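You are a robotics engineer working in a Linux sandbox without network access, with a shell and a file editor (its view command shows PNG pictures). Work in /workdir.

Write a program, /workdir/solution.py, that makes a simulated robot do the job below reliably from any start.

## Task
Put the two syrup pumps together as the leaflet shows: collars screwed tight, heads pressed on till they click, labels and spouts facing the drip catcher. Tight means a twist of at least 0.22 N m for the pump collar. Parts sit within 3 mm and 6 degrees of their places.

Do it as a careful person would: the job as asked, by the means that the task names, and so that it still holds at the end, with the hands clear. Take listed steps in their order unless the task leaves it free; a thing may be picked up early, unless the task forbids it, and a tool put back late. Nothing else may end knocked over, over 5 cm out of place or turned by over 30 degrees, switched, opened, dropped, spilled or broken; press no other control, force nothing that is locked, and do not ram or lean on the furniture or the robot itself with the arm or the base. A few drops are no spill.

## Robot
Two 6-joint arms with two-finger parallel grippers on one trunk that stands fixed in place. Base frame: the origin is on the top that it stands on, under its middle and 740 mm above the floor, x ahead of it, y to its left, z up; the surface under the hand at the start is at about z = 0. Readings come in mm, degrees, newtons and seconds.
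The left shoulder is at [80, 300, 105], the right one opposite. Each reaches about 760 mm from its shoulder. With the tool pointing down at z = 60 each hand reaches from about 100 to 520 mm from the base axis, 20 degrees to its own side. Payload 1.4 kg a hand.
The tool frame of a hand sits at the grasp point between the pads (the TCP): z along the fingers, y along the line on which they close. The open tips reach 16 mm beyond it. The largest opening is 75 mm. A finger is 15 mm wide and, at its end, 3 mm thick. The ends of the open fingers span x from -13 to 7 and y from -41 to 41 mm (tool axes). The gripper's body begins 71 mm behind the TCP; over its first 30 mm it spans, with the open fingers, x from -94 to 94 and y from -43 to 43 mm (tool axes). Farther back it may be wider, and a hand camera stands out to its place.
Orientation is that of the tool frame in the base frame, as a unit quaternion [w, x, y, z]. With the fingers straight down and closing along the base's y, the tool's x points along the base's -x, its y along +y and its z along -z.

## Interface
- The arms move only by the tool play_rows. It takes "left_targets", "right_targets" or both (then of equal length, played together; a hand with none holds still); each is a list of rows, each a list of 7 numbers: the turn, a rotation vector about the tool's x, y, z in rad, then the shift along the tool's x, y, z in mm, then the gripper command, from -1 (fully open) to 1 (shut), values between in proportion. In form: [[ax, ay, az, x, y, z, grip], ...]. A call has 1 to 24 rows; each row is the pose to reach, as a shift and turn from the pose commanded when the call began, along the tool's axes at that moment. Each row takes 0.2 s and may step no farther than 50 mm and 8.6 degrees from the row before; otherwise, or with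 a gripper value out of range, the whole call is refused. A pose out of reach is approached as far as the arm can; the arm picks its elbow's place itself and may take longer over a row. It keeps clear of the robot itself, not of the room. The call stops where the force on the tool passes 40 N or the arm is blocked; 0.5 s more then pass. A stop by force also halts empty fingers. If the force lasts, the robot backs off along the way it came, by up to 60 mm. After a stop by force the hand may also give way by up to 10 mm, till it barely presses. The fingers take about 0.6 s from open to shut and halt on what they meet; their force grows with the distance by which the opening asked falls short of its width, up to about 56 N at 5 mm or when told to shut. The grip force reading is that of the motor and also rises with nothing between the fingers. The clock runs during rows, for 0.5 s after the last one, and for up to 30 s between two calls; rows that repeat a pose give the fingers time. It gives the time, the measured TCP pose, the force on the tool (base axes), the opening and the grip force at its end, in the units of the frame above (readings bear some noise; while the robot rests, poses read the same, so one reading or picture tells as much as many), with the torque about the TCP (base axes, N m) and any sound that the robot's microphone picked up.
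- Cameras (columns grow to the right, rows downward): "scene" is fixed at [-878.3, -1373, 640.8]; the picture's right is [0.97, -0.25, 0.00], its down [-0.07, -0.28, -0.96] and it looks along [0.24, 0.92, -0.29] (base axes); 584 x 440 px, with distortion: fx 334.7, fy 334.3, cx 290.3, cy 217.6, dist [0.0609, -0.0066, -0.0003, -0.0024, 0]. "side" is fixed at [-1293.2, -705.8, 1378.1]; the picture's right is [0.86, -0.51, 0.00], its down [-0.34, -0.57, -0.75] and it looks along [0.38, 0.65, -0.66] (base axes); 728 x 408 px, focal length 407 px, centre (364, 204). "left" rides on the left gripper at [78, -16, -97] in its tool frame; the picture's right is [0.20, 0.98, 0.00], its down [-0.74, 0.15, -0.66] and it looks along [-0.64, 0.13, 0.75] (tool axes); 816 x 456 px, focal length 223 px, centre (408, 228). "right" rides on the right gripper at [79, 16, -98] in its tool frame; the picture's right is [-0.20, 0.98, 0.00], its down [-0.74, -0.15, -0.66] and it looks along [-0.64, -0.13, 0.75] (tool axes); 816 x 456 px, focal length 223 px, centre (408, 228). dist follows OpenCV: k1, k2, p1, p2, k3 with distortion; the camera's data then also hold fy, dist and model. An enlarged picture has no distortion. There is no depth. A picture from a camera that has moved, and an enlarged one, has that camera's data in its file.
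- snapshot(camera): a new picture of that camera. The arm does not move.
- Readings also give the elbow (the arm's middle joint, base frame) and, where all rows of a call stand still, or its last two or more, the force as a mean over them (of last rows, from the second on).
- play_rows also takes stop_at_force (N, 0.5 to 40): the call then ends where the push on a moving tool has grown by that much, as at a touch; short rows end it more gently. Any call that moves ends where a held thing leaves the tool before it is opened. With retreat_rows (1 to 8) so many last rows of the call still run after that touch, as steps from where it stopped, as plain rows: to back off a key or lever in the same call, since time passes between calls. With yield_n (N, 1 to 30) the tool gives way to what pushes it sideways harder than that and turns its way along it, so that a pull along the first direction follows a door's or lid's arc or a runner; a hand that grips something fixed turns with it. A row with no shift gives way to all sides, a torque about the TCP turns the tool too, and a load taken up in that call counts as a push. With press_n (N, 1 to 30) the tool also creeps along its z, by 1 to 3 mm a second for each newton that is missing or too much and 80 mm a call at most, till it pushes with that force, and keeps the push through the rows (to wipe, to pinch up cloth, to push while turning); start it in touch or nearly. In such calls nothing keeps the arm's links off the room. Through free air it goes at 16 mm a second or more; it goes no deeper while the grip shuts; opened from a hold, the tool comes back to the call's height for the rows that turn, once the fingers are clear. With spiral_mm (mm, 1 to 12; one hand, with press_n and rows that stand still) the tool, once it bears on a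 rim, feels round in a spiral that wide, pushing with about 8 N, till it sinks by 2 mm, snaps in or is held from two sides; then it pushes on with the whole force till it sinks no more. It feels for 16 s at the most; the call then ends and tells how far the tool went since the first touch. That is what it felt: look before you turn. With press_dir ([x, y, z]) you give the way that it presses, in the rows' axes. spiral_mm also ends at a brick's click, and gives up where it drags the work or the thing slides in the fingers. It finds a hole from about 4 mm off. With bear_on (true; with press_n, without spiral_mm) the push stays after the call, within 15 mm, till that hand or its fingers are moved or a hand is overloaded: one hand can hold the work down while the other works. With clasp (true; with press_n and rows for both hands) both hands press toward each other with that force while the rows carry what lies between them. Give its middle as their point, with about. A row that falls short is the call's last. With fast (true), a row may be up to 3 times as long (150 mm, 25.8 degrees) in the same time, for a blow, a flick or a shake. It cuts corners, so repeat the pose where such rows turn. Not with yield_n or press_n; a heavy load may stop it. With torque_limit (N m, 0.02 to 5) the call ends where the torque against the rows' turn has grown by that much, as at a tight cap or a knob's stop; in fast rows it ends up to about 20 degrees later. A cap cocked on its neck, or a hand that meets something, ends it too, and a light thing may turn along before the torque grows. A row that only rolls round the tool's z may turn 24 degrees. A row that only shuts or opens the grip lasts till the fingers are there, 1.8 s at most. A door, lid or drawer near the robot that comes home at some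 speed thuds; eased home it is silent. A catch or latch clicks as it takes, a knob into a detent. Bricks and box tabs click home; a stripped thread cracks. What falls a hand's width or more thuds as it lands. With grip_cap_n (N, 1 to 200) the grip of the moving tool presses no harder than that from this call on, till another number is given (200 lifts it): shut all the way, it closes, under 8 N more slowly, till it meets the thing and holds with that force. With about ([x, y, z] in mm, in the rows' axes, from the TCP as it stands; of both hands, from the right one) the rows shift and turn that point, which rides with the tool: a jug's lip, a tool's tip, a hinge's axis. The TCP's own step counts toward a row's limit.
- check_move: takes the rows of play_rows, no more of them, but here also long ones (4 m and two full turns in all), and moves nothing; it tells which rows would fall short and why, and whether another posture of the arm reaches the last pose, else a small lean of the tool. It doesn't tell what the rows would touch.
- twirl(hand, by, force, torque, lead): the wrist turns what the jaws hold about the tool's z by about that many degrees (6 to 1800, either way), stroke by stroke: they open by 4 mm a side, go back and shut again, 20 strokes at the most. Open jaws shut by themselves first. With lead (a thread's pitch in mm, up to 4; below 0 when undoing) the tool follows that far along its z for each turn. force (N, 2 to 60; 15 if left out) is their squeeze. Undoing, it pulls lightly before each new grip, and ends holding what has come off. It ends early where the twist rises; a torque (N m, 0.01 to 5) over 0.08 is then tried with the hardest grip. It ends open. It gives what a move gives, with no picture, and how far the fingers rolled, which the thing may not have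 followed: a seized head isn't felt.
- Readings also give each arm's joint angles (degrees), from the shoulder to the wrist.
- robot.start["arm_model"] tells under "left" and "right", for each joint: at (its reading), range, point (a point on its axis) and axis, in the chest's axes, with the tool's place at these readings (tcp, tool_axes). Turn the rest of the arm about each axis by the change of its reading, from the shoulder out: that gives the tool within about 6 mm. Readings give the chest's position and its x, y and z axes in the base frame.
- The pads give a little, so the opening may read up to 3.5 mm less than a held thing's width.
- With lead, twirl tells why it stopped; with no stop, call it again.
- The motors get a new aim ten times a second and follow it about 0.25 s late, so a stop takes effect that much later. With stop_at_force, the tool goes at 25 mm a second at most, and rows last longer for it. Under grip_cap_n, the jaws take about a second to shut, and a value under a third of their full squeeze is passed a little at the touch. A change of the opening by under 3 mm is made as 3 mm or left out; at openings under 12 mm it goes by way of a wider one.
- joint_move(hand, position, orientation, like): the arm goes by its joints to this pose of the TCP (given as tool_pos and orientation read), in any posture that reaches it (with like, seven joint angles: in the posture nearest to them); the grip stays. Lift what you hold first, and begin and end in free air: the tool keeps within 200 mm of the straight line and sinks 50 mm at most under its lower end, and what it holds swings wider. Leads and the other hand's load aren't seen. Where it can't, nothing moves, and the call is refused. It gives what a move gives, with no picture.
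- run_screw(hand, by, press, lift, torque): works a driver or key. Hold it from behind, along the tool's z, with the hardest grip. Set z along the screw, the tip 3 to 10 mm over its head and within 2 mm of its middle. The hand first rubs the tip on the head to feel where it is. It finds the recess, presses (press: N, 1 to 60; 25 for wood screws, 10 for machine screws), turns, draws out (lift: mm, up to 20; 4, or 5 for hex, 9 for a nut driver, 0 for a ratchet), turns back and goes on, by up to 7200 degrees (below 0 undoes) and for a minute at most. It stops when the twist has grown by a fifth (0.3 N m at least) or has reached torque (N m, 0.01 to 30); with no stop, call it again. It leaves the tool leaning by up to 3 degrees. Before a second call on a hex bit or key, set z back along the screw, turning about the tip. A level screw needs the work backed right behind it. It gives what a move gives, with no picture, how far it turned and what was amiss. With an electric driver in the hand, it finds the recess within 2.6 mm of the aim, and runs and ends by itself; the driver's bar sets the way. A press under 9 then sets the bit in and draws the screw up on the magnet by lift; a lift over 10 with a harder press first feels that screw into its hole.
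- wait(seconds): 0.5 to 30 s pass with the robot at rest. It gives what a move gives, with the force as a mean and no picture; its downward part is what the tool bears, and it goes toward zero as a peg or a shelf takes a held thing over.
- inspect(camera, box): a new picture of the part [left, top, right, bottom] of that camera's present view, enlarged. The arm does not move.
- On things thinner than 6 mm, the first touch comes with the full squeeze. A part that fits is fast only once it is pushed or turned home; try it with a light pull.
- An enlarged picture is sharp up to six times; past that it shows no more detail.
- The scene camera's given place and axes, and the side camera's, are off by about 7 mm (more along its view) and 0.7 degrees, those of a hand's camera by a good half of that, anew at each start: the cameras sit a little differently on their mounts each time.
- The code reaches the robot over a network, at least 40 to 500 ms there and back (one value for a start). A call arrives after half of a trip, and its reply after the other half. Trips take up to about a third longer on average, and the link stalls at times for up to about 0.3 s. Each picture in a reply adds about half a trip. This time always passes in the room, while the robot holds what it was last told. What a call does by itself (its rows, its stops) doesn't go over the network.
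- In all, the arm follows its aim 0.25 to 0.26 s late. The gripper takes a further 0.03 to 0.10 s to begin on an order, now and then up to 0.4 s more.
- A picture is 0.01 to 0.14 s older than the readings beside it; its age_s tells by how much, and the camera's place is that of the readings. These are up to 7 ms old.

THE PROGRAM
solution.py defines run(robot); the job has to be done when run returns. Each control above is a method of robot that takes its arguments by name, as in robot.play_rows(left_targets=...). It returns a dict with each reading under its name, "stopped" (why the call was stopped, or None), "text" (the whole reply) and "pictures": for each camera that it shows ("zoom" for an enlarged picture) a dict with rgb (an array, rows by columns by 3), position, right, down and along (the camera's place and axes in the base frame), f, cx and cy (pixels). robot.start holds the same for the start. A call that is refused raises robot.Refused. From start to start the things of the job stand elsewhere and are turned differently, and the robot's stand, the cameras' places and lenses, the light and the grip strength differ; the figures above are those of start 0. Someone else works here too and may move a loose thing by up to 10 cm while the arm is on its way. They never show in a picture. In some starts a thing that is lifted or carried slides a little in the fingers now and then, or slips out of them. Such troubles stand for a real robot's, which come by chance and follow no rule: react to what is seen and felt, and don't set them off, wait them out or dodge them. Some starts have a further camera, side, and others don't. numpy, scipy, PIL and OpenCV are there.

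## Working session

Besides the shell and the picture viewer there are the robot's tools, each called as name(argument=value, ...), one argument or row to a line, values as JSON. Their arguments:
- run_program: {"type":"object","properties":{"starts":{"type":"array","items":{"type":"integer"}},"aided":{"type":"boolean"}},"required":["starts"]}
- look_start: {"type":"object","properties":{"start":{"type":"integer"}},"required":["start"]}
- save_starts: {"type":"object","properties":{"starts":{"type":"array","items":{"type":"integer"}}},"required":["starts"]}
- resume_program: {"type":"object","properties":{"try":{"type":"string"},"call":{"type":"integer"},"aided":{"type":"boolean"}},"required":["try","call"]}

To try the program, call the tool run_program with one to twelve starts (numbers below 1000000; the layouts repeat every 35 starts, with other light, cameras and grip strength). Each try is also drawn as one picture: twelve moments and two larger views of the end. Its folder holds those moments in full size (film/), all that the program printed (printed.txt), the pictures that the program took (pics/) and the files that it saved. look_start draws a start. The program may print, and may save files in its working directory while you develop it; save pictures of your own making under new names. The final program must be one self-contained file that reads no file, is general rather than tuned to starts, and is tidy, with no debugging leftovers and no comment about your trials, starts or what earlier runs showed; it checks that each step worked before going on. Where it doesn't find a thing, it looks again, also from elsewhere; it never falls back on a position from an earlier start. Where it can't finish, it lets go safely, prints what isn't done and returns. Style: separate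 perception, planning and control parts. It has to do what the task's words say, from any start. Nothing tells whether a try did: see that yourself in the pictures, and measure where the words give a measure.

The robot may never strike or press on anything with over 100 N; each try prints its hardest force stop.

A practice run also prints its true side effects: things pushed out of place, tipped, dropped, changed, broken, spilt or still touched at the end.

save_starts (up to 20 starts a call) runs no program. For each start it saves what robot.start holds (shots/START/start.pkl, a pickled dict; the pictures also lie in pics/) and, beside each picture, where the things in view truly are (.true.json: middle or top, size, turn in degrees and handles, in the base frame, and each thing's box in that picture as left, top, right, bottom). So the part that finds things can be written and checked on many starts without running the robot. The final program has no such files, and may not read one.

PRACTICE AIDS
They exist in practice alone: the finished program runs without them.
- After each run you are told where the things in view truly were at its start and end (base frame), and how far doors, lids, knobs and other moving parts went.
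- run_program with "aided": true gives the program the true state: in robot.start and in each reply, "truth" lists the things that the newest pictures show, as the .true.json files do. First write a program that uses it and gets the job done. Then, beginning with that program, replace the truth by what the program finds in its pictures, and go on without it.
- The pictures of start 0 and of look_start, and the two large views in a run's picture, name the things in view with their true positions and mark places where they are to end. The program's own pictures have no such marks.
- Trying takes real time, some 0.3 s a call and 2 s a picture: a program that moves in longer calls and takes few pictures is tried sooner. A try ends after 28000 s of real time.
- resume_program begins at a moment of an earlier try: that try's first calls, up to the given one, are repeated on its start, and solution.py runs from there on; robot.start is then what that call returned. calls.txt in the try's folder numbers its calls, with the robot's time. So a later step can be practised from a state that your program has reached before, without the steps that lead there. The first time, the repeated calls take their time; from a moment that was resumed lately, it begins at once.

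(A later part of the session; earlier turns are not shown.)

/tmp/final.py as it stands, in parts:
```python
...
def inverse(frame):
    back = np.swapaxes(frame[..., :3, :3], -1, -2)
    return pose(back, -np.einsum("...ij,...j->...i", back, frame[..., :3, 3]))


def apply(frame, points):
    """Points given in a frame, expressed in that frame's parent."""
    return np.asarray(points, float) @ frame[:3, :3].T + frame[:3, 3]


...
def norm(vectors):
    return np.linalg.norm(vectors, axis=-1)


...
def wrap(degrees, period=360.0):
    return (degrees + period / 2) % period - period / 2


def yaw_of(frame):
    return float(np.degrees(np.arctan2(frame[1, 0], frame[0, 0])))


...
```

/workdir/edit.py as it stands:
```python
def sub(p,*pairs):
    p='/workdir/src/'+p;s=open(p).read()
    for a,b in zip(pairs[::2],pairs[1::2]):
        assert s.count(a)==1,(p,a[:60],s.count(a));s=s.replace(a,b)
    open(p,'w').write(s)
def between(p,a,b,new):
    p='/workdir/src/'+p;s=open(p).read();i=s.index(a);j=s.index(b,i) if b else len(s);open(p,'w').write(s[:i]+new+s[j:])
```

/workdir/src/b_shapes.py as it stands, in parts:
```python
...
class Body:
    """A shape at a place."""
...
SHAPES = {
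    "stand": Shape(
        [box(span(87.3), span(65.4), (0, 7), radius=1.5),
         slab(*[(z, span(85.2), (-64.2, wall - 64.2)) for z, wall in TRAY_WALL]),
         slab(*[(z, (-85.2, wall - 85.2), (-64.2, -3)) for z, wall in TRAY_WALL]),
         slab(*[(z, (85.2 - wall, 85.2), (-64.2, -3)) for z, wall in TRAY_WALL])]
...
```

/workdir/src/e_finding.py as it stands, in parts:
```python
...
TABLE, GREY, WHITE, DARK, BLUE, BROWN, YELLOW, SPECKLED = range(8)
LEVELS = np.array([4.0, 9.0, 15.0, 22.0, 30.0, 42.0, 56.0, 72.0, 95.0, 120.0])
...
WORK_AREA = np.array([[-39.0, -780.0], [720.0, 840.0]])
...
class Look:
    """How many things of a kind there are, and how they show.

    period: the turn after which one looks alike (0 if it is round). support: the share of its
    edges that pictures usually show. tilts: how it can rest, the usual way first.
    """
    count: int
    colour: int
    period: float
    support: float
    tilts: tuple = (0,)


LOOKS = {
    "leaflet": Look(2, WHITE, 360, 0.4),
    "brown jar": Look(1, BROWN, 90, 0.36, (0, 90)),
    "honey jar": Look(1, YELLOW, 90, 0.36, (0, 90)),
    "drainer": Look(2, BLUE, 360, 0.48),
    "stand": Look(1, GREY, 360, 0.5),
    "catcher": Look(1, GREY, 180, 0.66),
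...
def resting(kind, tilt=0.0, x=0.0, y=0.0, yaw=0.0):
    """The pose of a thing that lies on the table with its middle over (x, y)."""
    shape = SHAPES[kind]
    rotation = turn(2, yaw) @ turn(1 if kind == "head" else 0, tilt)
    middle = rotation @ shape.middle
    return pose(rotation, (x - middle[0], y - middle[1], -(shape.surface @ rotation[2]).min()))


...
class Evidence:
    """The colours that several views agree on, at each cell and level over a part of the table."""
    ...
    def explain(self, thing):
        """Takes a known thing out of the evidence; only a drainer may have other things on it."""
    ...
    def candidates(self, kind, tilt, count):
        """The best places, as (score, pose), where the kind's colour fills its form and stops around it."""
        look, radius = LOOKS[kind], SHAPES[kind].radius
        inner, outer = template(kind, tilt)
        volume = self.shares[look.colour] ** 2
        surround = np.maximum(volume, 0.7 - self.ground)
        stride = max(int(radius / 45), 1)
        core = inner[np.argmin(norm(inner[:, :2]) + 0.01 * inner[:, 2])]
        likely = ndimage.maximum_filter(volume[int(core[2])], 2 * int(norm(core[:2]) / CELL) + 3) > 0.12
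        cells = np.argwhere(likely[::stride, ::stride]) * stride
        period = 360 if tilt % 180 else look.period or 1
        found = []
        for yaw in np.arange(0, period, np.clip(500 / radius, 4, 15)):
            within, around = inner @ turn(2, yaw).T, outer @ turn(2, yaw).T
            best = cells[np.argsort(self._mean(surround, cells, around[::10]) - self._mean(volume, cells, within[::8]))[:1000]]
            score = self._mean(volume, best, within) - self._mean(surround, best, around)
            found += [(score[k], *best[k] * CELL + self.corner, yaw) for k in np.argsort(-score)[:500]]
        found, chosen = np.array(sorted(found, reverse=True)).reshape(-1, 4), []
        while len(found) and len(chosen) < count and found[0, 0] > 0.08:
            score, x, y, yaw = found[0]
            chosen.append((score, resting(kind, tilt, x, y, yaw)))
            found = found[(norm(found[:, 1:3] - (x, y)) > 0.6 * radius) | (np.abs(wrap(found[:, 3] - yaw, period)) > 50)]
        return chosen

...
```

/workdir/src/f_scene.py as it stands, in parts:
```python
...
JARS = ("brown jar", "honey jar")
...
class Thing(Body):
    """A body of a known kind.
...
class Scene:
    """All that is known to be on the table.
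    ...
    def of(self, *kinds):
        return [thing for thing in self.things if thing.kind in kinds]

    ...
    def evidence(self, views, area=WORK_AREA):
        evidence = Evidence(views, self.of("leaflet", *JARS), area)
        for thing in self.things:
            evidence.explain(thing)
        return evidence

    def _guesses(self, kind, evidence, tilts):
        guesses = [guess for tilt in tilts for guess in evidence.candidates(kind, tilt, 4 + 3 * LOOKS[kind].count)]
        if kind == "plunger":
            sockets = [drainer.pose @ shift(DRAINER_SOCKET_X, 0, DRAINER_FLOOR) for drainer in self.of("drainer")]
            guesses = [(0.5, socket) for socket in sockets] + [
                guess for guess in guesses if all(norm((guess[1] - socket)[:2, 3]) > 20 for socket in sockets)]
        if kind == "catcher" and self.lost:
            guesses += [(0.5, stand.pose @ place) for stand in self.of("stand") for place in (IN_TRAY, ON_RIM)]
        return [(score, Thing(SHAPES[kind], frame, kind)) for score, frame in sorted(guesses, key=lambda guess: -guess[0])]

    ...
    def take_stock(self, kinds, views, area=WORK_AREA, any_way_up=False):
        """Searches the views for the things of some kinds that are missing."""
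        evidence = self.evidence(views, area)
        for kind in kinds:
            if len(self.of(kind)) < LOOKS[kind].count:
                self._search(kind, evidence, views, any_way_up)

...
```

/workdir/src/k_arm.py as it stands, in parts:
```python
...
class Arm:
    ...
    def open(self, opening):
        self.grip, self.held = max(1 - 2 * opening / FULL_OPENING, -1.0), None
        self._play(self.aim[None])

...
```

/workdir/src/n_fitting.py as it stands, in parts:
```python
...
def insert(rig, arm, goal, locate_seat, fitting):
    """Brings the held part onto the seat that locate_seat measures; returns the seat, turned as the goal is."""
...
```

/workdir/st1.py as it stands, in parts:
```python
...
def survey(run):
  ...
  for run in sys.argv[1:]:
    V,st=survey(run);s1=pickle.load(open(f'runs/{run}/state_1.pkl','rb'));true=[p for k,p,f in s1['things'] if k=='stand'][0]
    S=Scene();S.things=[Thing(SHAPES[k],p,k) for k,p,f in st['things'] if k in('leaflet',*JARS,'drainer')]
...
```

View /workdir/pics/a.png

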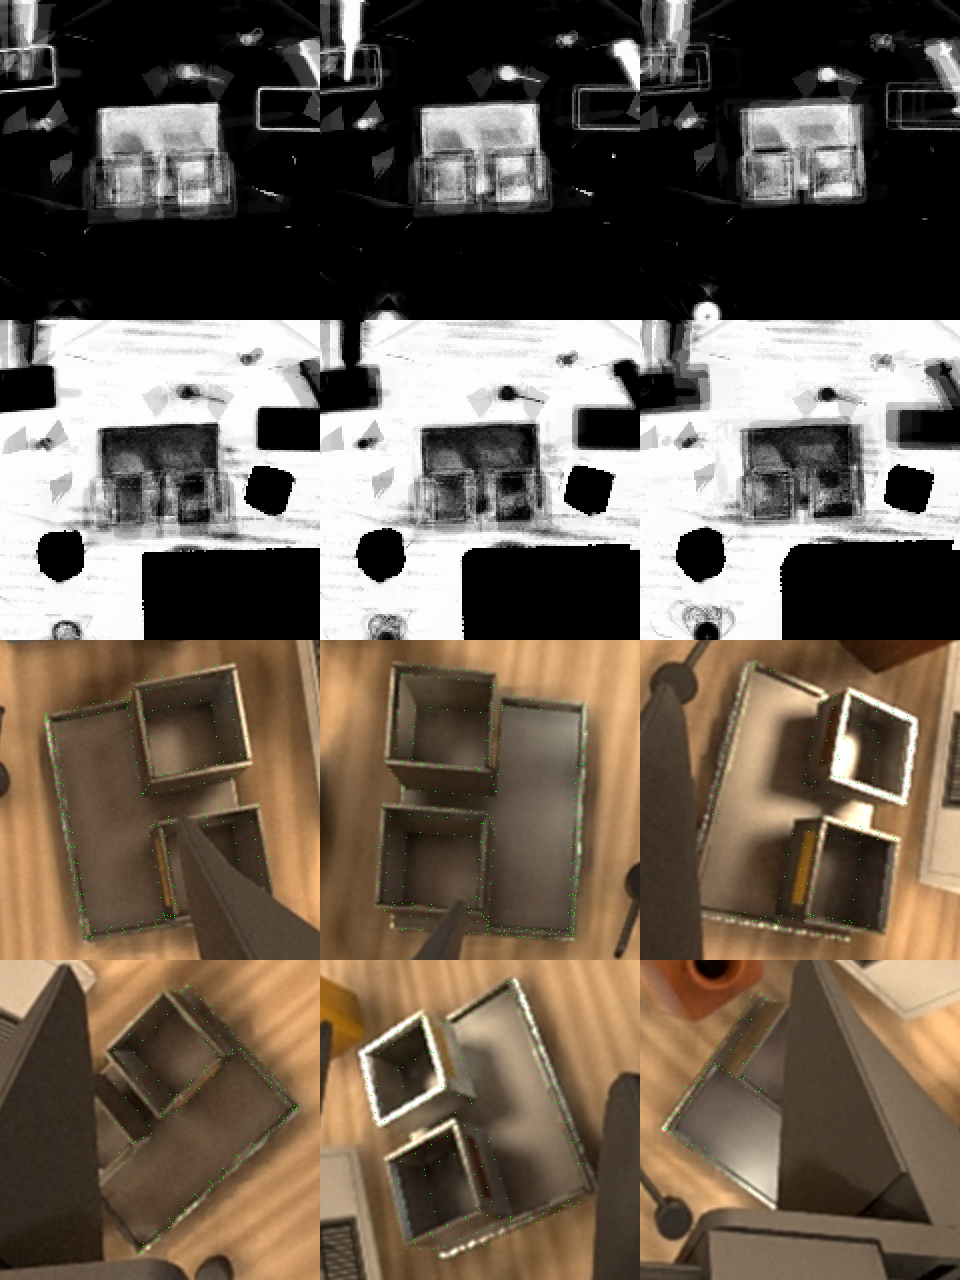

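```bash
cd /workdir && cat > st2.py <<'E'
from st1 import *
runs=sorted({r.split('_start')[1]:r for r in sorted(os.path.basename(os.path.dirname(p)) for p in glob.glob('runs/0[2-4]*/state_0.pkl'))}.values())
k0,n=int(sys.argv[1]),int(sys.argv[2])
for run in runs[k0::n]:
    try:
        V,st=survey(run)
        if len(V)<16: continue
    except Exception as e: print(run,'skip',repr(e)[:50]);continue
    T=[Thing(SHAPES[t[0]],t[1],t[0]) for t in st['things']]
    if run=='040_start177': T+=[Thing(SHAPES[k],p,k) for k,p,f in pickle.load(open(f'runs/{run}/state_1.pkl','rb'))['things'] if k=='stand']
    S=Scene();s=run
    for group in (list(LOOKS)[:3],list(LOOKS)[3:]):
        E=S.evidence(V)
        for kind in group:
            mine=[t for t in T if t.kind==kind]
            if kind not in('leaflet','plunger'):
                C=E.candidates(kind,LOOKS[kind].tilts[0],40);s+=' |'+kind[:3]
                for t in mine:
                    per=360 if kind=='barrel' else LOOKS[kind].period
                    r=[i for i,(sc,p) in enumerate(C) if norm(Body(t.shape,p).middle-t.middle)<max(10,t.shape.radius*.2) and (not per or abs(wrap(yaw_of(p)-yaw_of(t.pose),per if kind=='stand' else min(per,180)))<30 or kind in('barrel','head'))]
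                    s+=' %d:%.2f'%(r[0],C[r[0]][0]) if r else ' NONE'
            for t in mine: S.things.append(t);E.explain(t)
    print(s,flush=True)
E
export OMP_NUM_THREADS=1; ls runs/0[2-4]*/state_0.pkl | wc -l; (timeout 560 python3 st2.py 0 2 > /tmp/r0.txt 2>&1 &) ; timeout 560 python3 st2.py 1 2 > /tmp/r1.txt 2>&1; cat /tmp/r0.txt /tmp/r1.txt | sort | cut -c1-170 | sed 's/_start/_/; s/:0\./:/g'
```

```text
91
020_35 |bro 0:54 |hon 0:26 |dra 0:85 2:82 |sta 2:60 |cat 0:88 |bar 1:81 0:81 |col 0:63 3:24 |hea 0:74 1:70 |spr 0:66 1:63
020_37 |bro 0:50 |hon 0:38 |dra 1:74 0:74 |sta 20:34 |cat 0:78 |bar 0:77 1:72 |col 0:56 NONE |hea 1:72 0:73 |spr 0:81 1:66
020_40 |bro 0:58 |hon 0:40 |dra 2:84 0:87 |sta 3:54 |cat 0:72 |bar 0:84 1:82 |col 0:54 NONE |hea 0:81 1:77 |spr 0:71 1:68
020_45 |bro 0:47 |hon 0:41 |dra 0:87 2:67 |sta 0:59 |cat 0:72 |bar 0:88 1:79 |col 0:60 1:36 |hea 0:72 2:64 |spr 0:72 1:53
020_47 |bro 0:42 |hon 0:39 |dra 0:86 2:83 |sta 2:53 |cat 0:76 |bar 2:71 0:88 |col 1:50 0:68 |hea 1:66 0:75 |spr 1:70 0:77
020_48 |bro 0:48 |hon 0:52 |dra 0:84 2:74 |sta NONE |cat 0:85 |bar 0:68 1:62 |col 1:61 0:63 |hea 0:78 1:71 |spr 1:74 0:75
020_50 |bro 0:47 |hon 0:36 |dra 0:88 2:80 |sta 20:32 |cat 0:93 |bar 0:85 1:79 |col 1:57 0:58 |hea 0:73 1:66 |spr 1:61 0:62
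020_51 |bro 0:60 |hon 0:54 |dra 0:88 2:85 |sta NONE |cat 0:80 |bar 0:89 1:84 |col 0:59 1:57 |hea 0:81 1:76 |spr 0:69 1:63
020_52 |bro 0:52 |hon 0:41 |dra 0:88 2:84 |sta 3:54 |cat 0:68 |bar 0:86 1:82 |col 0:64 NONE |hea 0:75 1:71 |spr 0:67 1:66
020_53 |bro 0:40 |hon NONE |dra 0:88 2:80 |sta 2:55 |cat 0:73 |bar 0:88 3:65 |col 0:58 1:54 |hea 0:77 1:77 |spr 0:72 4:42
021_49 |bro 0:42 |hon 0:37 |dra 0:87 2:76 |sta NONE |cat 0:77 |bar 0:85 1:79 |col 0:67 1:54 |hea 0:78 2:74 |spr 0:77 1:61
021_54 |bro 0:42 |hon 0:40 |dra 0:88 2:84 |sta 8:41 |cat 0:83 |bar 0:85 2:73 |col 1:57 0:60 |hea 0:77 2:69 |spr 0:79 1:57
021_71 |bro 0:54 |hon 0:46 |dra 0:84 1:84 |sta 7:45 |cat 0:77 |bar 0:88 1:79 |col 0:66 1:61 |hea 1:79 0:79 |spr 0:71 1:68
021_72 |bro 0:50 |hon 0:35 |dra 1:75 0:75 |sta |cat 0:79 |bar 0:70 1:67 |col NONE 0:54 |hea 1:74 0:76 |spr 0:73 1:56
021_74 |bro 0:43 |hon 0:44 |dra 0:88 2:85 |sta 2:58 |cat 0:91 |bar 0:88 1:85 |col 1:56 0:57 |hea 0:78 1:75 |spr 0:73 1:57
021_75 |bro 0:58 |hon 0:41 |dra 2:86 0:87 |sta 1:55 |cat 0:75 |bar 1:85 0:86 |col 0:57 NONE |hea 0:81 1:75 |spr 0:61 1:61
023_78 |bro 0:43 |hon 0:50 |dra 2:74 0:77 |sta NONE |cat 0:72 |bar 0:78 2:70 |col 0:72 1:43 |hea 0:78 1:77 |spr 0:78 1:66
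023_79 |bro 0:64 |hon 0:52 |dra 0:86 1:85 |sta 36:25 |cat 0:75 |bar 0:83 2:57 |col 1:51 0:55 |hea 0:80 2:72 |spr 2:55 0:63
023_82 |bro 0:45 |hon 0:43 |dra 0:88 2:83 |sta 11:40 |cat 0:66 |bar 1:79 0:83 |col 0:67 1:48 |hea 0:75 1:68 |spr 0:72 1:69
023_83 |bro 0:47 |hon 0:54 |dra 0:79 2:75 |sta NONE |cat 0:85 |bar 0:66 2:57 |col 0:65 1:61 |hea 0:75 1:68 |spr 0:69 1:67
026_70 |bro 0:52 |hon 0:28 |dra 0:82 2:80 |sta 1:65 |cat 0:90 |bar 0:82 1:79 |col 0:63 3:27 |hea 0:73 1:70 |spr 0:75 1:69
026_73 |bro 0:56 |hon 0:31 |dra 0:86 1:86 |sta 31:25 |cat 0:73 |bar 0:87 1:87 |col 1:54 0:60 |hea 0:85 1:75 |spr 0:75 1:64
026_76 |bro NONE |hon 0:45 |dra 0:86 1:86 |sta NONE |cat 0:89 |bar 0:86 1:76 |col 0:63 1:61 |hea 0:79 1:79 |spr 0:76 1:62
026_77 |bro 0:46 |hon 0:45 |dra 0:92 2:84 |sta 1:53 |cat 0:69 |bar 0:88 1:80 |col 0:49 1:47 |hea 0:79 1:71 |spr 0:76 1:57
026_80 |bro 0:46 |hon 0:42 |dra 0:85 2:70 |sta 2:52 |cat 0:72 |bar 0:88 1:81 |col 0:60 1:37 |hea 0:73 3:63 |spr 1:57 0:63
026_81 |bro 0:65 |hon 0:53 |dra 1:86 0:87 |sta NONE |cat 0:79 |bar 0:83 1:83 |col 0:65 1:58 |hea 1:77 0:80 |spr 0:78 1:69
027_105 |bro 0:54 |hon 0:28 |dra 0:85 2:82 |sta 6:49 |cat 0:86 |bar 0:81 1:80 |col 0:59 NONE |hea 1:73 0:75 |spr 0:72 1:65
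027_106 |bro 0:55 |hon 0:48 |dra 2:82 0:85 |sta NONE |cat 0:78 |bar 0:88 1:74 |col 1:61 0:64 |hea 0:78 1:75 |spr 0:68 1:60
027_107 |bro 0:50 |hon 0:42 |dra 0:74 1:74 |sta NONE |cat 0:81 |bar 1:75 0:76 |col 0:56 NONE |hea 0:74 1:69 |spr 0:60 1:56
027_108 |bro 0:54 |hon 0:30 |dra 0:84 2:83 |sta 34:22 |cat 0:78 |bar 1:85 0:87 |col 1:51 0:58 |hea 0:80 1:76 |spr 0:76 3:49
027_109 |bro 0:46 |hon 0:43 |dra 0:88 2:84 |sta 2:54 |cat 0:80 |bar 0:87 1:82 |col 1:51 0:52 |hea 1:72 0:76 |spr 1:53 0:64
027_110 |bro 0:56 |hon 0:40 |dra 2:84 0:86 |sta 1:56 |cat 0:73 |bar 0:85 1:83 |col 0:56 6:18 |hea 0:82 1:79 |spr 0:69 1:64
027_111 |bro NONE |hon 0:45 |dra 0:89 2:81 |sta 23:30 |cat 0:88 |bar 0:88 1:79 |col 1:62 0:64 |hea 0:77 1:77 |spr 0:70 2:59
027_112 |bro 0:45 |hon 0:44 |dra 2:83 0:91 |sta 1:56 |cat 0:75 |bar 0:87 1:80 |col 0:52 1:47 |hea 0:79 1:73 |spr 0:76 1:61
027_113 |bro 0:43 |hon 0:47 |dra 2:73 0:82 |sta NONE |cat 0:80 |bar 1:76 2:71 |col 0:71 1:41 |hea 1:78 0:79 |spr 0:76 1:71
027_114 |bro 0:59 |hon 0:50 |dra 0:88 1:86 |sta NONE |cat 0:73 |bar 0:85 2:61 |col 0:52 1:52 |hea 0:79 1:74 |spr 1:65 0:76
027_115 |bro 0:48 |hon 0:40 |dra 0:84 2:70 |sta 0:64 |cat 0:84 |bar 0:88 1:79 |col 0:63 NONE |hea 0:76 2:67 |spr 1:64 0:68
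027_116 |bro 0:67 |hon 0:47 |dra 0:88 1:88 |sta 10:32 |cat 0:69 |bar 1:82 0:82 |col 0:66 1:59 |hea 0:81 1:76 |spr 0:78 1:48
035_118 |bro 0:47 |hon 0:51 |dra 2:74 0:77 |sta 28:32 |cat 0:85 |bar 0:69 4:55 |col 0:63 1:62 |hea 0:78 3:65 |spr 1:61 0:63
035_119 |bro 0:42 |hon 0:37 |dra 0:84 2:75 |sta 7:43 |cat 0:78 |bar 0:82 1:76 |col 0:71 1:59 |hea 0:80 1:78 |spr 1:57 0:67
035_120 |bro 0:45 |hon 0:36 |dra 0:87 2:82 |sta 11:40 |cat 0:94 |bar 0:88 1:82 |col 1:56 0:58 |hea 0:73 1:69 |spr 0:70 1:64
035_121 |bro 0:61 |hon 0:54 |dra 0:88 2:85 |sta NONE |cat 0:83 |bar 0:90 1:83 |col 1:56 0:57 |hea 0:78 1:69 |spr 0:79 1:63
035_122 |bro 0:51 |hon 0:43 |dra 2:85 0:87 |sta 1:59 |cat 0:64 |bar 0:89 1:82 |col 0:63 11:14 |hea 0:78 1:70 |spr 0:68 1:63
035_123 |bro 0:42 |hon 0:28 |dra 0:87 2:80 |sta 6:46 |cat 0:77 |bar 0:86 3:60 |col 0:54 1:48 |hea 2:62 0:71 |spr 0:76 1:54
035_140 |bro 0:56 |hon 0:28 |dra 0:85 2:82 |sta 2:64 |cat 0:88 |bar 0:82 1:82 |col 0:60 1:51 |hea 0:75 1:70 |spr 0:74 1:70
035_150 |bro 0:45 |hon 0:41 |dra 0:83 2:71 |sta 6:50 |cat 0:74 |bar 0:89 1:81 |col 0:65 NONE |hea 1:74 2:71 |spr 0:64 1:60
036_117 |bro 0:44 |hon 0:44 |dra 0:89 2:81 |sta 3:56 |cat 0:73 |bar 1:79 0:85 |col 0:66 1:51 |hea 0:81 1:69 |spr 1:75 0:76
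036_124 |bro 0:44 |hon 0:42 |dra 0:91 2:86 |sta 4:54 |cat 0:85 |bar 0:82 2:75 |col 1:53 0:59 |hea 2:69 0:78 |spr 0:74 1:57
036_141 |bro 0:53 |hon 0:45 |dra 1:84 0:85 |sta NONE |cat 0:77 |bar 0:83 1:75 |col 1:59 0:64 |hea 0:76 1:76 |spr 1:72 0:75
036_142 |bro 0:48 |hon 0:34 |dra 0:77 1:75 |sta 18:35 |cat 0:83 |bar 1:72 0:75 |col NONE 0:55 |hea 0:72 1:67 |spr 0:68 1:65
036_143 |bro 0:58 |hon 0:31 |dra 0:86 2:80 |sta 29:30 |cat 0:76 |bar 0:88 1:86 |col 0:58 1:52 |hea 0:82 1:77 |spr 0:77 2:56
036_144 |bro 0:45 |hon 0:43 |dra 0:86 2:79 |sta 7:46 |cat 0:70 |bar 2:76 0:87 |col 1:51 NONE |hea 1:75 0:78 |spr 0:61 2:51
036_145 |bro 0:58 |hon 0:36 |dra 0:87 2:86 |sta 2:56 |cat 0:80 |bar 0:82 1:81 |col 0:59 7:17 |hea 0:82 1:81 |spr 0:75 1:72
036_146 |bro NONE |hon 0:46 |dra 2:83 0:87 |sta 32:27 |cat 0:89 |bar 0:87 1:75 |col 1:62 0:63 |hea 0:80 1:79 |spr 0:75 2:52
036_88 |bro 0:38 |hon 0:27 |dra 0:87 2:81 |sta 5:47 |cat 0:80 |bar 0:88 3:65 |col 0:59 1:51 |hea 2:77 0:85 |spr 0:79 1:52
036_89 |bro 0:41 |hon 0:39 |dra 0:89 2:83 |sta 3:56 |cat 0:90 |bar 0:82 1:75 |col 1:59 0:68 |hea 0:82 2:75 |spr 0:75 1:63
037_147 |bro 0:46 |hon 0:47 |dra 0:91 2:77 |sta 1:57 |cat 0:77 |bar 0:86 1:82 |col 1:46 0:49 |hea 0:79 1:72 |spr 0:76 1:58
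037_149 |bro 0:56 |hon 0:52 |dra 0:88 2:83 |sta NONE |cat 0:79 |bar 0:85 2:64 |col 0:52 1:48 |hea 0:77 1:74 |spr 1:58 0:69
037_154 |bro 0:43 |hon 0:37 |dra 0:88 2:75 |sta 3:51 |cat 0:75 |bar 0:82 1:79 |col 0:64 1:52 |hea 0:79 1:74 |spr 1:66 0:70
037_155 |bro 0:44 |hon 0:32 |dra 0:88 2:83 |sta 15:37 |cat 0:90 |bar 0:88 1:80 |col 1:58 0:60 |hea 1:74 0:75 |spr 0:71 1:63
038_148 |bro 0:41 |hon 0:51 |dra 2:74 0:80 |sta 3:54 |cat 0:73 |bar 2:72 0:77 |col 0:67 1:41 |hea 0:78 1:74 |spr 0:75 1:70
038_152 |bro 0:44 |hon 0:43 |dra 0:89 2:84 |sta 1:57 |cat 0:75 |bar 1:76 0:86 |col 0:69 1:47 |hea 0:78 1:70 |spr 1:80 0:80
038_158 |bro 0:38 |hon NONE |dra 2:83 0:85 |sta 6:46 |cat 0:85 |bar 0:87 2:67 |col 0:59 1:56 |hea 2:76 0:76 |spr 0:80 1:59
039_151 |bro 0:63 |hon 0:51 |dra 1:87 0:88 |sta NONE |cat 0:71 |bar 1:83 0:83 |col 0:66 1:58 |hea 1:77 0:79 |spr 0:73 1:61
039_153 |bro 0:45 |hon 0:52 |dra 0:80 2:71 |sta NONE |cat 0:90 |bar 1:64 0:66 |col 1:65 0:66 |hea 0:82 3:69 |spr 0:69 2:61
039_156 |bro 0:61 |hon 0:52 |dra 0:88 2:82 |sta 22:34 |cat 0:79 |bar 0:87 1:83 |col 1:56 0:59 |hea 0:80 1:71 |spr 1:74 0:74
040_157 |bro 0:49 |hon 0:48 |dra 2:82 0:87 |sta NONE |cat 0:57 |bar 0:88 1:83 |col 0:65 9:16 |hea 0:77 1:73 |spr 0:72 1:68
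040_159 |bro 0:43 |hon 0:41 |dra 0:89 2:83 |sta 8:46 |cat 0:88 |bar 0:84 2:75 |col 1:57 0:66 |hea 2:73 0:80 |spr 1:72 0:73
040_175 |bro 0:54 |hon 0:24 |dra 0:85 1:82 |sta 3:54 |cat 0:88 |bar 0:78 1:74 |col 0:63 1:52 |hea 0:73 1:67 |spr 0:63 1:60
040_176 |bro 0:56 |hon 0:45 |dra 0:83 1:82 |sta NONE |cat 0:85 |bar 0:88 1:73 |col 0:68 1:66 |hea 0:80 1:79 |spr 0:67 1:67
040_177 |bro 0:51 |hon 0:42 |dra 1:75 0:75 |sta NONE |cat 0:71 |bar 1:73 0:77 |col 0:56 NONE |hea 0:71 1:68 |spr 0:67 1:63
040_178 |bro 0:53 |hon 0:32 |dra 0:87 2:86 |sta 14:31 |cat 0:72 |bar 1:84 0:86 |col 0:55 1:48 |hea 0:80 1:76 |spr 0:80 1:75
```

```bash
cd /workdir && ls shots | tr '\n' ' '; ls shots/2 shots/2/pics; python3 - <<'E'
import json,glob
for s in (0,2,4,5,10,17):
    out={}
    for f in glob.glob(f'shots/{s}/pics/*.true.json'):
        d=json.load(open(f))
        d=d if isinstance(d,list) else d.get('things',d)
        for t in d:
            if 'collar' in t['name']: out[tuple(t.get('centre',t.get('middle',[0])))]=1
    print(s,list(out))
E
for r in 020_start37 040_start177 020_start40 020_start52 027_start105 027_start115 036_start144; do grep "found collar" runs/$r/notes.txt | head -2 | cut -d' ' -f3- | tr '\n' ' '; echo; done
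```

```text
0 1 10 11 12 13 14 15 16 17 18 19 2 3 4 5 6 7 8 9 shots/2:
pics
start.pkl

shots/2/pics:
000_left.json
000_left.png
000_left.true.json
000_right.json
000_right.png
000_right.true.json
000_scene.json
000_scene.png
000_scene.true.json
000_side.json
000_side.png
000_side.true.json
0 [(30.0, 138.0, 16.0), (127.0, 34.0, 16.0)]
2 [(434.0, 325.0, 16.0), (626.0, -171.0, 16.0)]
4 [(225.0, 691.0, 16.0), (485.0, 69.0, 16.0)]
5 [(452.0, 468.0, 16.0), (638.0, 10.0, 16.0)]
10 [(341.0, 461.0, 16.0), (588.0, -116.0, 16.0)]
17 [(316.0, 352.0, 16.0), (603.0, 28.0, 16.0)]
found collar s1.26 lean 0 at [419.  325.8  15.8] found collar s1.28 lean 0 at [ 613.2 -172.1   16.5] 
found collar s1.13 lean 0 at [418.8 327.   16. ] found collar s1.16 lean 0 at [ 613.  -171.1   16.2] 
found collar s1.22 lean 0 at [444.4 465.4  16.4] found collar s1.26 lean 0 at [627.    5.8  16.7] 
found collar s1.26 lean 0 at [317.5 350.7  16. ] found collar s1.31 lean 0 at [599.5  21.8  15.8] 
found collar s0.90 lean 0 at [122.4  34.9  16.2] found collar s0.78 lean 0 at [ 25.6 144.   15.8] 
found collar s1.11 lean 0 at [339.4 464.2  16. ] found collar s1.14 lean 0 at [ 589.8 -110.9   16.1] 
found collar s1.18 lean 0 at [494.2  70.9  14.8] found collar s1.12 lean 0 at [235.6 694.6  16. ] 
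```

```bash
cd /workdir && cat > st3.py <<'E'
from st1 import *
for run in sys.argv[1:]:
    V,st=survey(run)
    T=[Thing(SHAPES[t[0]],t[1],t[0]) for t in st['things']]
    if not any(t.kind=='stand' for t in T): T+=[Thing(SHAPES[t[0]],t[1],t[0]) for t in pickle.load(open(f'runs/{run}/state_1.pkl','rb'))['things'] if t[0]=='stand']
    S=Scene();S.things=[t for t in T if t.kind in ('leaflet','drainer',*JARS)];E=S.evidence(V);s=run
    for kind in('stand','catcher','barrel','collar'):
      if kind in('stand','collar'):
        C=E.candidates(kind,0,12)
        for t in [t for t in T if t.kind==kind]:
            s+=' |'+kind[:3]+''.join(' #%d %.2f d%.0f y%.0f'%(i,sc,norm(Body(t.shape,p).middle-t.middle),wrap(yaw_of(p)-yaw_of(t.pose))) for i,(sc,p) in enumerate(C) if norm(Body(t.shape,p).middle-t.middle)<50)
      for t in T:
          if t.kind==kind: E.explain(t)
    print(s,flush=True)
E
export OMP_NUM_THREADS=1; (python3 st3.py 020_start37 020_start48 020_start51 021_start49 023_start78 026_start76 026_start81 027_start106 >/tmp/r0.txt &); python3 st3.py 027_start107 027_start114 020_start40 020_start52 027_start105 027_start115 036_start144 021_start72; sleep 5; cat /tmp/r0.txt
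```

```text
027_start107 |sta #3 0.50 d16 y-175 #4 0.49 d41 y-81 #10 0.45 d20 y100 |col #0 0.56 d1 y0 #9 0.17 d21 y0 |col #1 0.37 d13 y-0
027_start114 |sta #2 0.50 d44 y-77 #9 0.46 d4 y180 |col #0 0.52 d1 y-0 |col #1 0.52 d4 y0 #11 0.16 d22 y0
020_start40 |sta #0 0.66 d2 y177 #3 0.54 d2 y-4 #4 0.52 d35 y-89 #7 0.47 d34 y83 #11 0.43 d36 y101 |col #0 0.54 d6 y0 #8 0.18 d23 y0 |col #1 0.42 d15 y-0
020_start52 |sta #0 0.68 d1 y179 #3 0.54 d5 y0 #4 0.52 d43 y-71 #7 0.48 d41 y-122 #10 0.44 d26 y108 |col #0 0.64 d3 y-0 #6 0.18 d18 y-0 |col #1 0.38 d13 y-0
027_start105 |sta #0 0.67 d2 y177 #6 0.49 d19 y1 #9 0.42 d21 y106 |col #0 0.59 d3 y20 #6 0.20 d23 y20 |col #1 0.50 d11 y-8 #4 0.23 d12 y-8 #5 0.22 d27 y-8 #7 0.19 d14 y-8
027_start115 |sta #0 0.64 d2 y4 #1 0.63 d2 y-180 #2 0.58 d45 y-72 #5 0.56 d41 y71 #9 0.50 d35 y-126 #10 0.49 d32 y104 |col #0 0.63 d3 y0 #7 0.18 d20 y0 |col #1 0.36 d10 y-0
036_start144 |sta #1 0.58 d7 y-177 #2 0.52 d32 y-74 #7 0.46 d20 y2 #9 0.43 d25 y101 |col #1 0.51 d7 y-0 |col #0 0.52 d10 y-0
021_start72 |sta #10 0.45 d7 y-174 #11 0.43 d47 y-62 |col #1 0.38 d12 y0 #9 0.18 d26 y0 |col #0 0.54 d2 y-0 #11 0.16 d19 y-0
020_start37 |sta #3 0.48 d15 y-170 #7 0.45 d42 y-85 #10 0.44 d20 y100 |col #0 0.56 d2 y-0 #7 0.19 d19 y-0 #8 0.18 d21 y-0 |col #1 0.32 d14 y-0
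020_start48 |sta #5 0.47 d8 y178 #9 0.42 d48 y-70 |col #1 0.61 d6 y-0 #6 0.18 d26 y-0 |col #0 0.63 d2 y0 #8 0.15 d20 y0
020_start51 |sta #0 0.63 d5 y177 #2 0.54 d40 y-39 |col #0 0.59 d4 y-0 #7 0.23 d23 y-0 |col #1 0.57 d5 y-0 #8 0.22 d23 y-0
021_start49 |sta #0 0.62 d3 y-177 #4 0.42 d25 y16 #7 0.40 d46 y-69 |col #0 0.67 d9 y0 #4 0.22 d14 y0 #6 0.19 d14 y0 |col #1 0.54 d2 y-0 #11 0.16 d18 y-0
023_start78 |sta #0 0.66 d3 y177 #1 0.53 d33 y-84 #6 0.47 d40 y72 #11 0.38 d35 y123 |col #0 0.72 d6 y-0 #4 0.19 d22 y-0 #10 0.13 d15 y-0 #11 0.12 d26 y-0 |col #1 0.43 d6 y-0 #8 0.14 d25 y-0
026_start76 |sta #5 0.50 d44 y-79 #7 0.49 d2 y178 #8 0.48 d44 y-12 |col #0 0.63 d3 y0 #8 0.17 d19 y0 |col #1 0.61 d4 y0 #6 0.22 d17 y0
026_start81 |sta #0 0.61 d3 y-179 #3 0.52 d40 y-81 #5 0.45 d34 y82 #6 0.40 d33 y100 #8 0.36 d31 y-99 |col #0 0.65 d3 y-0 #7 0.21 d19 y-0 |col #1 0.58 d4 y0
027_start106 |sta #0 0.56 d2 y179 #4 0.49 d26 y9 #5 0.47 d34 y-82 #8 0.45 d35 y72 |col #1 0.61 d2 y0 #7 0.19 d19 y0 |col #0 0.64 d1 y-0
```

```bash
cd /workdir && mkdir -p /tmp/ev && cat > st4.py <<'E'
from st1 import *
runs=sorted({r.split('_start')[1]:r for r in sorted(os.path.basename(os.path.dirname(p)) for p in glob.glob('runs/0[2-4]*/state_0.pkl'))}.values())
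k0,n=int(sys.argv[1]),int(sys.argv[2])
for run in runs[k0::n]:
    V,st=survey(run)
    T=[Thing(SHAPES[t[0]],t[1],t[0]) for t in st['things']]
    if not any(t.kind=='stand' for t in T): T+=[Thing(SHAPES[t[0]],t[1],t[0]) for t in pickle.load(open(f'runs/{run}/state_1.pkl','rb'))['things'] if t[0]=='stand']
    S=Scene();S.things=[t for t in T if t.kind in ('leaflet','drainer',*JARS)];E=S.evidence(V)
    pickle.dump(dict(grey=np.float16(E.shares[GREY]),table=np.float16(E.shares[TABLE]),ground=np.float16(E.ground),seen=np.float16(E.seen),taken=E.taken,pose=[t.pose for t in T if t.kind=='stand'][0]),open(f'/tmp/ev/{run}.pkl','wb'))
E
export OMP_NUM_THREADS=1; (python3 st4.py 0 2 &); python3 st4.py 1 2; sleep 8; python3 - <<'E'
import pickle,numpy as np,cv2
ims=[]
for r in('040_start177','026_start76','027_start114','020_start48'):
    d=pickle.load(open(f'/tmp/ev/{r}.pkl','rb'));ims.append(np.hstack([np.uint8(np.clip(np.float32(d[k][1]),0,1)*255) for k in('grey','ground')]))
cv2.imwrite('/workdir/pics/a.png',np.vstack(ims))
E
```

```text
(no output)
```

View /workdir/pics/a.png

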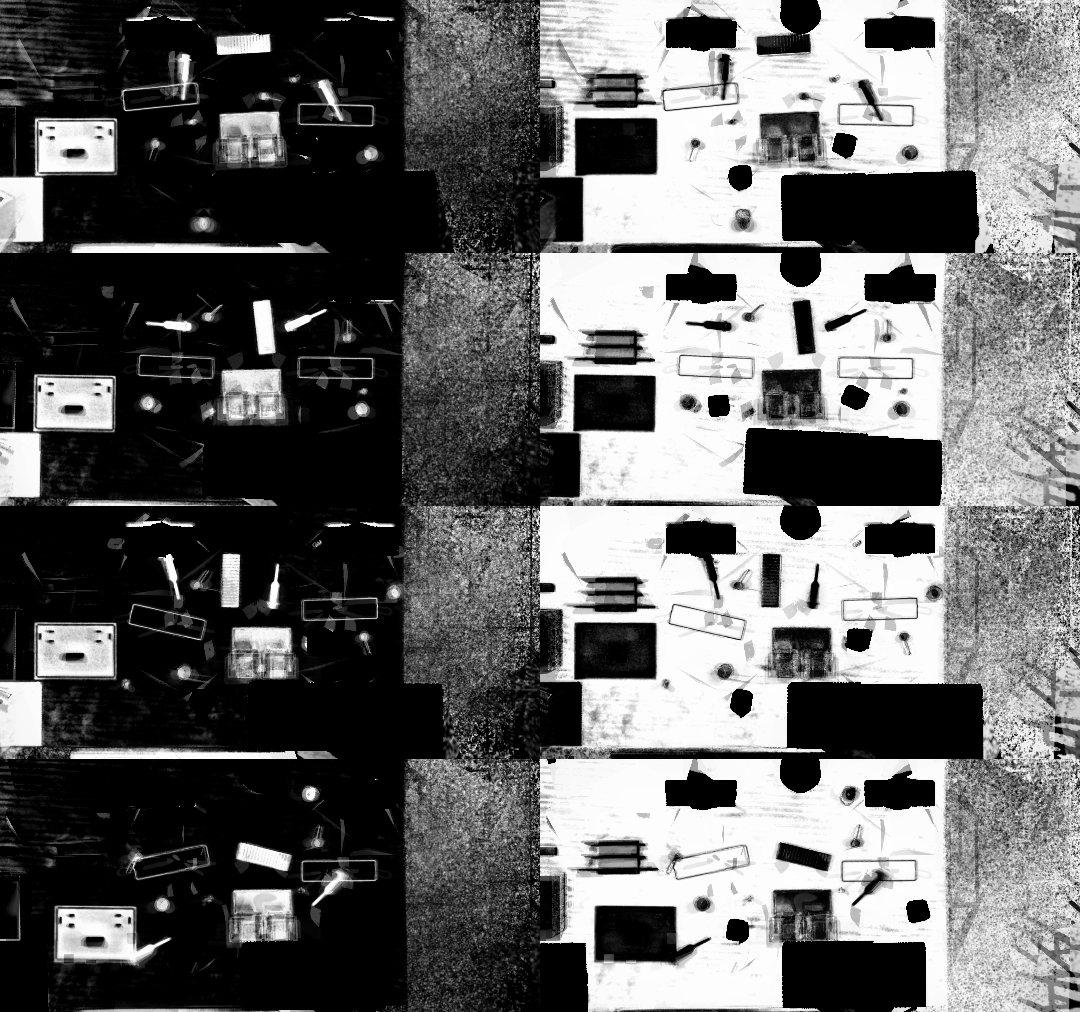

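```bash
cd /workdir && grep -n '"stand"' -A8 src/b_shapes.py | head -40; cat > st5.py <<'E'
exec(open('dev.py').read())
_t=template
def tpl(variant):
    shape=SHAPES['stand'];ticks=np.linspace(-1,1,121)*(shape.radius+25)
    offsets=np.stack(np.meshgrid(ticks,ticks,np.arange(len(LEVELS)),indexing='ij'),-1).reshape(-1,3)
    points=apply(inverse(resting('stand')),np.column_stack([offsets[:,:2],LEVELS[offsets[:,2].astype(int)]]))
    distance=np.min([s.distance(points) for s in shape.solids],0);footprint=np.repeat(distance.reshape(-1,len(LEVELS)).min(1),len(LEVELS))
    inside=(footprint<1.5)&(offsets[:,2]<3);around=(footprint>4)&(footprint<12)&(offsets[:,2]<3)
    if variant==2: around=(footprint>4)&(footprint<20)&(offsets[:,2]>1)&(offsets[:,2]<5)
    if variant==3: inside=(footprint<1.5)&(offsets[:,2]==3);around=(footprint>4)&(footprint<12)&(offsets[:,2]==3)
    if variant==4: inside=(footprint<1.5)&(offsets[:,2]==4);around=(footprint>4)&(footprint<12)&(offsets[:,2]==4)
    pick=np.random.default_rng(0).choice
    return offsets[pick(np.flatnonzero(inside),120)],offsets[pick(np.flatnonzero(around),120)]
files=sorted(glob.glob('/tmp/ev/*.pkl'))[::2]
for variant,power in eval(sys.argv[1]):
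    tp=tpl(variant) if variant else _t('stand',0);template=lambda k,t:tp;R=[];D=[];M=[]
    for f in files:
        d=pickle.load(open(f,'rb'));E=Evidence.__new__(Evidence);E.corner=WORK_AREA[0];E.size=np.array(d['taken'].shape);E.shares={GREY:np.float32(d['grey'])**(power/2)};E.ground=np.float32(d['ground'])
        t=Body(SHAPES['stand'],d['pose']);C=E.candidates('stand',0,20)
        r=[i for i,(sc,p) in enumerate(C) if norm((Body(t.shape,p).middle-t.middle)[:2])<12 and abs(wrap(yaw_of(p)-yaw_of(t.pose),180))<8]
        R.append(r[0] if r else 99)
        if r: D.append(norm((Body(t.shape,C[r[0]][1]).middle-t.middle)[:2]));M.append(C[r[0]][0]/C[0][0])
    print(variant,power,sorted(R),'d %.1f max %.1f ratio %.2f'%(np.mean(D),max(D),min(M)),flush=True)
E
export OMP_NUM_THREADS=1; (python3 st5.py "[(0,2),(1,2),(1,1),(4,2)]" > /tmp/r0.txt &) ; python3 st5.py "[(2,2),(3,2),(3,1),(4,1)]"; sleep 5; cat /tmp/r0.txt
```

```text
239:    "stand": Shape(
240-        [box(span(87.3), span(65.4), (0, 7), radius=1.5),
241-         slab(*[(z, span(85.2), (-64.2, wall - 64.2)) for z, wall in TRAY_WALL]),
242-         slab(*[(z, (-85.2, wall - 85.2), (-64.2, -3)) for z, wall in TRAY_WALL]),
243-         slab(*[(z, (85.2 - wall, 85.2), (-64.2, -3)) for z, wall in TRAY_WALL])]
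244-        + [box(span(33, x), span(33, SOCKET_Y), (STAND_FLOOR, STAND_TOP)) for x in (-SOCKET_X, SOCKET_X)],
245-        [slab(*[(z, span(half, x), span(half, SOCKET_Y))
246-                for z, half in ((STAND_FLOOR, 28.8), (43, 28.8), (STAND_TOP, 31.2), (60, 31.2))])
247-         for x in (-SOCKET_X, SOCKET_X)],
2 2 [0, 0, 0, 0, 0, 0, 0, 0, 0, 0, 0, 0, 0, 0, 0, 0, 0, 0, 0, 0, 0, 0, 0, 0, 0, 0, 0, 0, 1, 2, 2, 3, 5, 7, 9, 99] d 3.3 max 11.1 ratio 0.76
3 2 [0, 0, 0, 0, 0, 0, 0, 0, 0, 0, 0, 0, 0, 0, 0, 0, 0, 0, 0, 0, 0, 0, 0, 0, 0, 0, 0, 1, 1, 1, 2, 2, 2, 3, 5, 10] d 4.7 max 11.9 ratio 0.70
3 1 [0, 0, 0, 0, 0, 0, 0, 0, 0, 0, 0, 0, 0, 0, 0, 0, 0, 0, 0, 0, 0, 0, 0, 0, 0, 0, 0, 0, 0, 0, 2, 3, 3, 3, 99, 99] d 5.1 max 11.9 ratio 0.82
4 1 [0, 0, 0, 0, 0, 0, 0, 0, 0, 0, 0, 0, 0, 0, 0, 0, 0, 0, 0, 0, 0, 0, 0, 0, 0, 1, 1, 1, 2, 2, 2, 3, 5, 99, 99, 99] d 5.7 max 11.5 ratio 0.87
0 2 [0, 0, 0, 0, 0, 0, 0, 0, 0, 0, 0, 0, 0, 0, 0, 0, 0, 0, 0, 1, 1, 1, 1, 2, 2, 2, 2, 2, 2, 3, 4, 7, 11, 99, 99, 99] d 2.8 max 8.2 ratio 0.74
1 2 [0, 0, 0, 0, 0, 0, 0, 0, 0, 0, 0, 0, 0, 0, 0, 0, 0, 0, 0, 0, 0, 0, 0, 0, 0, 0, 1, 1, 1, 1, 2, 2, 2, 4, 6, 10] d 3.4 max 11.1 ratio 0.70
1 1 [0, 0, 0, 0, 0, 0, 0, 0, 0, 0, 0, 0, 0, 0, 0, 0, 0, 0, 0, 0, 1, 1, 1, 1, 1, 1, 2, 2, 2, 3, 3, 3, 3, 3, 4, 6] d 3.4 max 11.1 ratio 0.77
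4 2 [0, 0, 0, 0, 0, 0, 0, 0, 0, 0, 0, 0, 0, 0, 0, 0, 0, 0, 0, 0, 0, 0, 0, 0, 0, 0, 1, 2, 2, 3, 6, 99, 99, 99, 99, 99] d 4.1 max 11.9 ratio 0.69
```

```bash
cd /workdir && cp -r src old/src_040 && python3 - <<'E'
import sys; sys.path.insert(0,'/workdir')
from edit import *
sub('e_finding.py','''    if kind == "plunger":
        inside &= points''','''    if kind == "stand":
        inside = (footprint < 1.5) & (offsets[:, 2] < 3)
    if kind == "plunger":
        inside &= points''',
'''        volume = self.shares[look.colour] ** 2
''','''        volume = self.shares[look.colour] ** (1 if look.shiny else 2)
''',
'''tilts: how it can rest, the usual way first.
    """''','''tilts: how it can rest, the usual way first. shiny: it mirrors the
    room, so its own colour shows only weakly.
    """''',
'''    tilts: tuple = (0,)
''','''    tilts: tuple = (0,)
    shiny: bool = False
''',
'Look(1, GREY, 360, 0.5),','Look(1, GREY, 360, 0.5, shiny=True),')
sub('f_scene.py','''        guesses = [guess for tilt in tilts for guess in evidence.candidates(kind, tilt, 4 + 3 * LOOKS[kind].count)]
''','''        count = 4 + 3 * LOOKS[kind].count + 8 * LOOKS[kind].shiny
        guesses = [guess for tilt in tilts for guess in evidence.candidates(kind, tilt, count)]
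''')
E
cat > st6.py <<'E'
from st1 import *
runs=sorted({r.split('_start')[1]:r for r in sorted(os.path.basename(os.path.dirname(p)) for p in glob.glob('runs/0[2-4]*/state_0.pkl'))}.values())
for run in runs[int(sys.argv[1])::2]:
    V,st=survey(run)
    T=[Thing(SHAPES[t[0]],t[1],t[0]) for t in st['things']]
    if not any(t.kind=='stand' for t in T): T+=[Thing(SHAPES[t[0]],t[1],t[0]) for t in pickle.load(open(f'runs/{run}/state_1.pkl','rb'))['things'] if t[0]=='stand']
    S=Scene();S.things=[t for t in T if t.kind in ('leaflet','drainer',*JARS)];t0=time.time();log=[];_r=S._refined
    def rf(*a):
        r=_r(*a);log.append(r[1]);return r
    S._refined=rf;S.take_stock(['stand'],V);t=[t for t in T if t.kind=='stand'][0];f=S.of('stand')
    print(run,'%.0fs'%(time.time()-t0),len(log),'ok' if f and norm(f[0].middle-t.middle)<4 and abs(wrap(yaw_of(f[0].pose)-yaw_of(t.pose)))<2 else 'BAD',np.sort(log)[::-1][:6],flush=True)
E
export OMP_NUM_THREADS=1; (timeout 570 python3 st6.py 0 > /tmp/r0.txt 2>&1 &) ; timeout 570 python3 st6.py 1 > /tmp/r1.txt 2>&1; cat /tmp/r0.txt /tmp/r1.txt | wc -l; grep -c BAD /tmp/r0.txt /tmp/r1.txt; sort -k5 /tmp/r0.txt /tmp/r1.txt | head -12
```

```text
64
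/tmp/r0.txt:0
/tmp/r1.txt:0
035_start150 32s 90 ok [0.88 0.88 0.88 0.87 0.86 0.86]
027_start108 31s 90 ok [0.89 0.89 0.88 0.88 0.88 0.88]
027_start107 33s 90 ok [0.93 0.93 0.93 0.93 0.92 0.92]
035_start119 36s 90 ok [0.94 0.94 0.94 0.94 0.92 0.91]
026_start73 34s 90 ok [0.94 0.94 0.94 0.94 0.93 0.93]
035_start140 34s 90 ok [0.95 0.94 0.94 0.94 0.93 0.93]
036_start143 29s 90 ok [0.95 0.95 0.95 0.95 0.95 0.95]
035_start118 32s 90 ok [0.96 0.95 0.95 0.95 0.95 0.94]
023_start83 35s 90 ok [0.96 0.96 0.96 0.96 0.96 0.95]
020_start47 31s 90 ok [0.97 0.97 0.97 0.97 0.63 0.62]
020_start50 33s 90 ok [0.98 0.95 0.95 0.94 0.61 0.61]
027_start111 34s 90 ok [0.99 0.99 0.99 0.99 0.99 0.98]
```

```bash
cd /workdir && export OMP_NUM_THREADS=1; sed -i 's/runs\[int(sys.argv\[1\])::2\]/runs[int(sys.argv[1])::2]/' st6.py; (python3 st6.py 62 > /tmp/r0.txt 2>&1 &) ; python3 st6.py 63; sleep 20; cat /tmp/r0.txt
```

```text
039_start151 9s 15 ok [1.02 0.65 0.48 0.47 0.45 0.44]
039_start156 12s 15 ok [1.2  0.79 0.71 0.62 0.61 0.6 ]
040_start159 13s 15 ok [1.17 0.73 0.66 0.64 0.63 0.56]
040_start176 10s 15 ok [1.17 0.71 0.66 0.64 0.55 0.54]
040_start178 12s 15 ok [1.15 0.73 0.58 0.57 0.56 0.55]
038_start158 13s 15 ok [1.05 0.68 0.58 0.54 0.51 0.51]
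039_start153 11s 15 ok [1.06 0.65 0.62 0.61 0.55 0.53]
040_start157 12s 15 ok [1.17 0.81 0.64 0.63 0.62 0.61]
037_start154 9s 15 ok [1.07 0.69 0.59 0.56 0.55 0.55]
038_start148 10s 15 ok [1.02 0.69 0.54 0.54 0.53 0.52]
038_start158 10s 15 ok [1.05 0.69 0.57 0.56 0.51 0.48]
039_start153 11s 15 ok [1.06 0.63 0.61 0.58 0.56 0.53]
040_start157 12s 15 ok [1.17 0.83 0.63 0.63 0.61 0.6 ]
```

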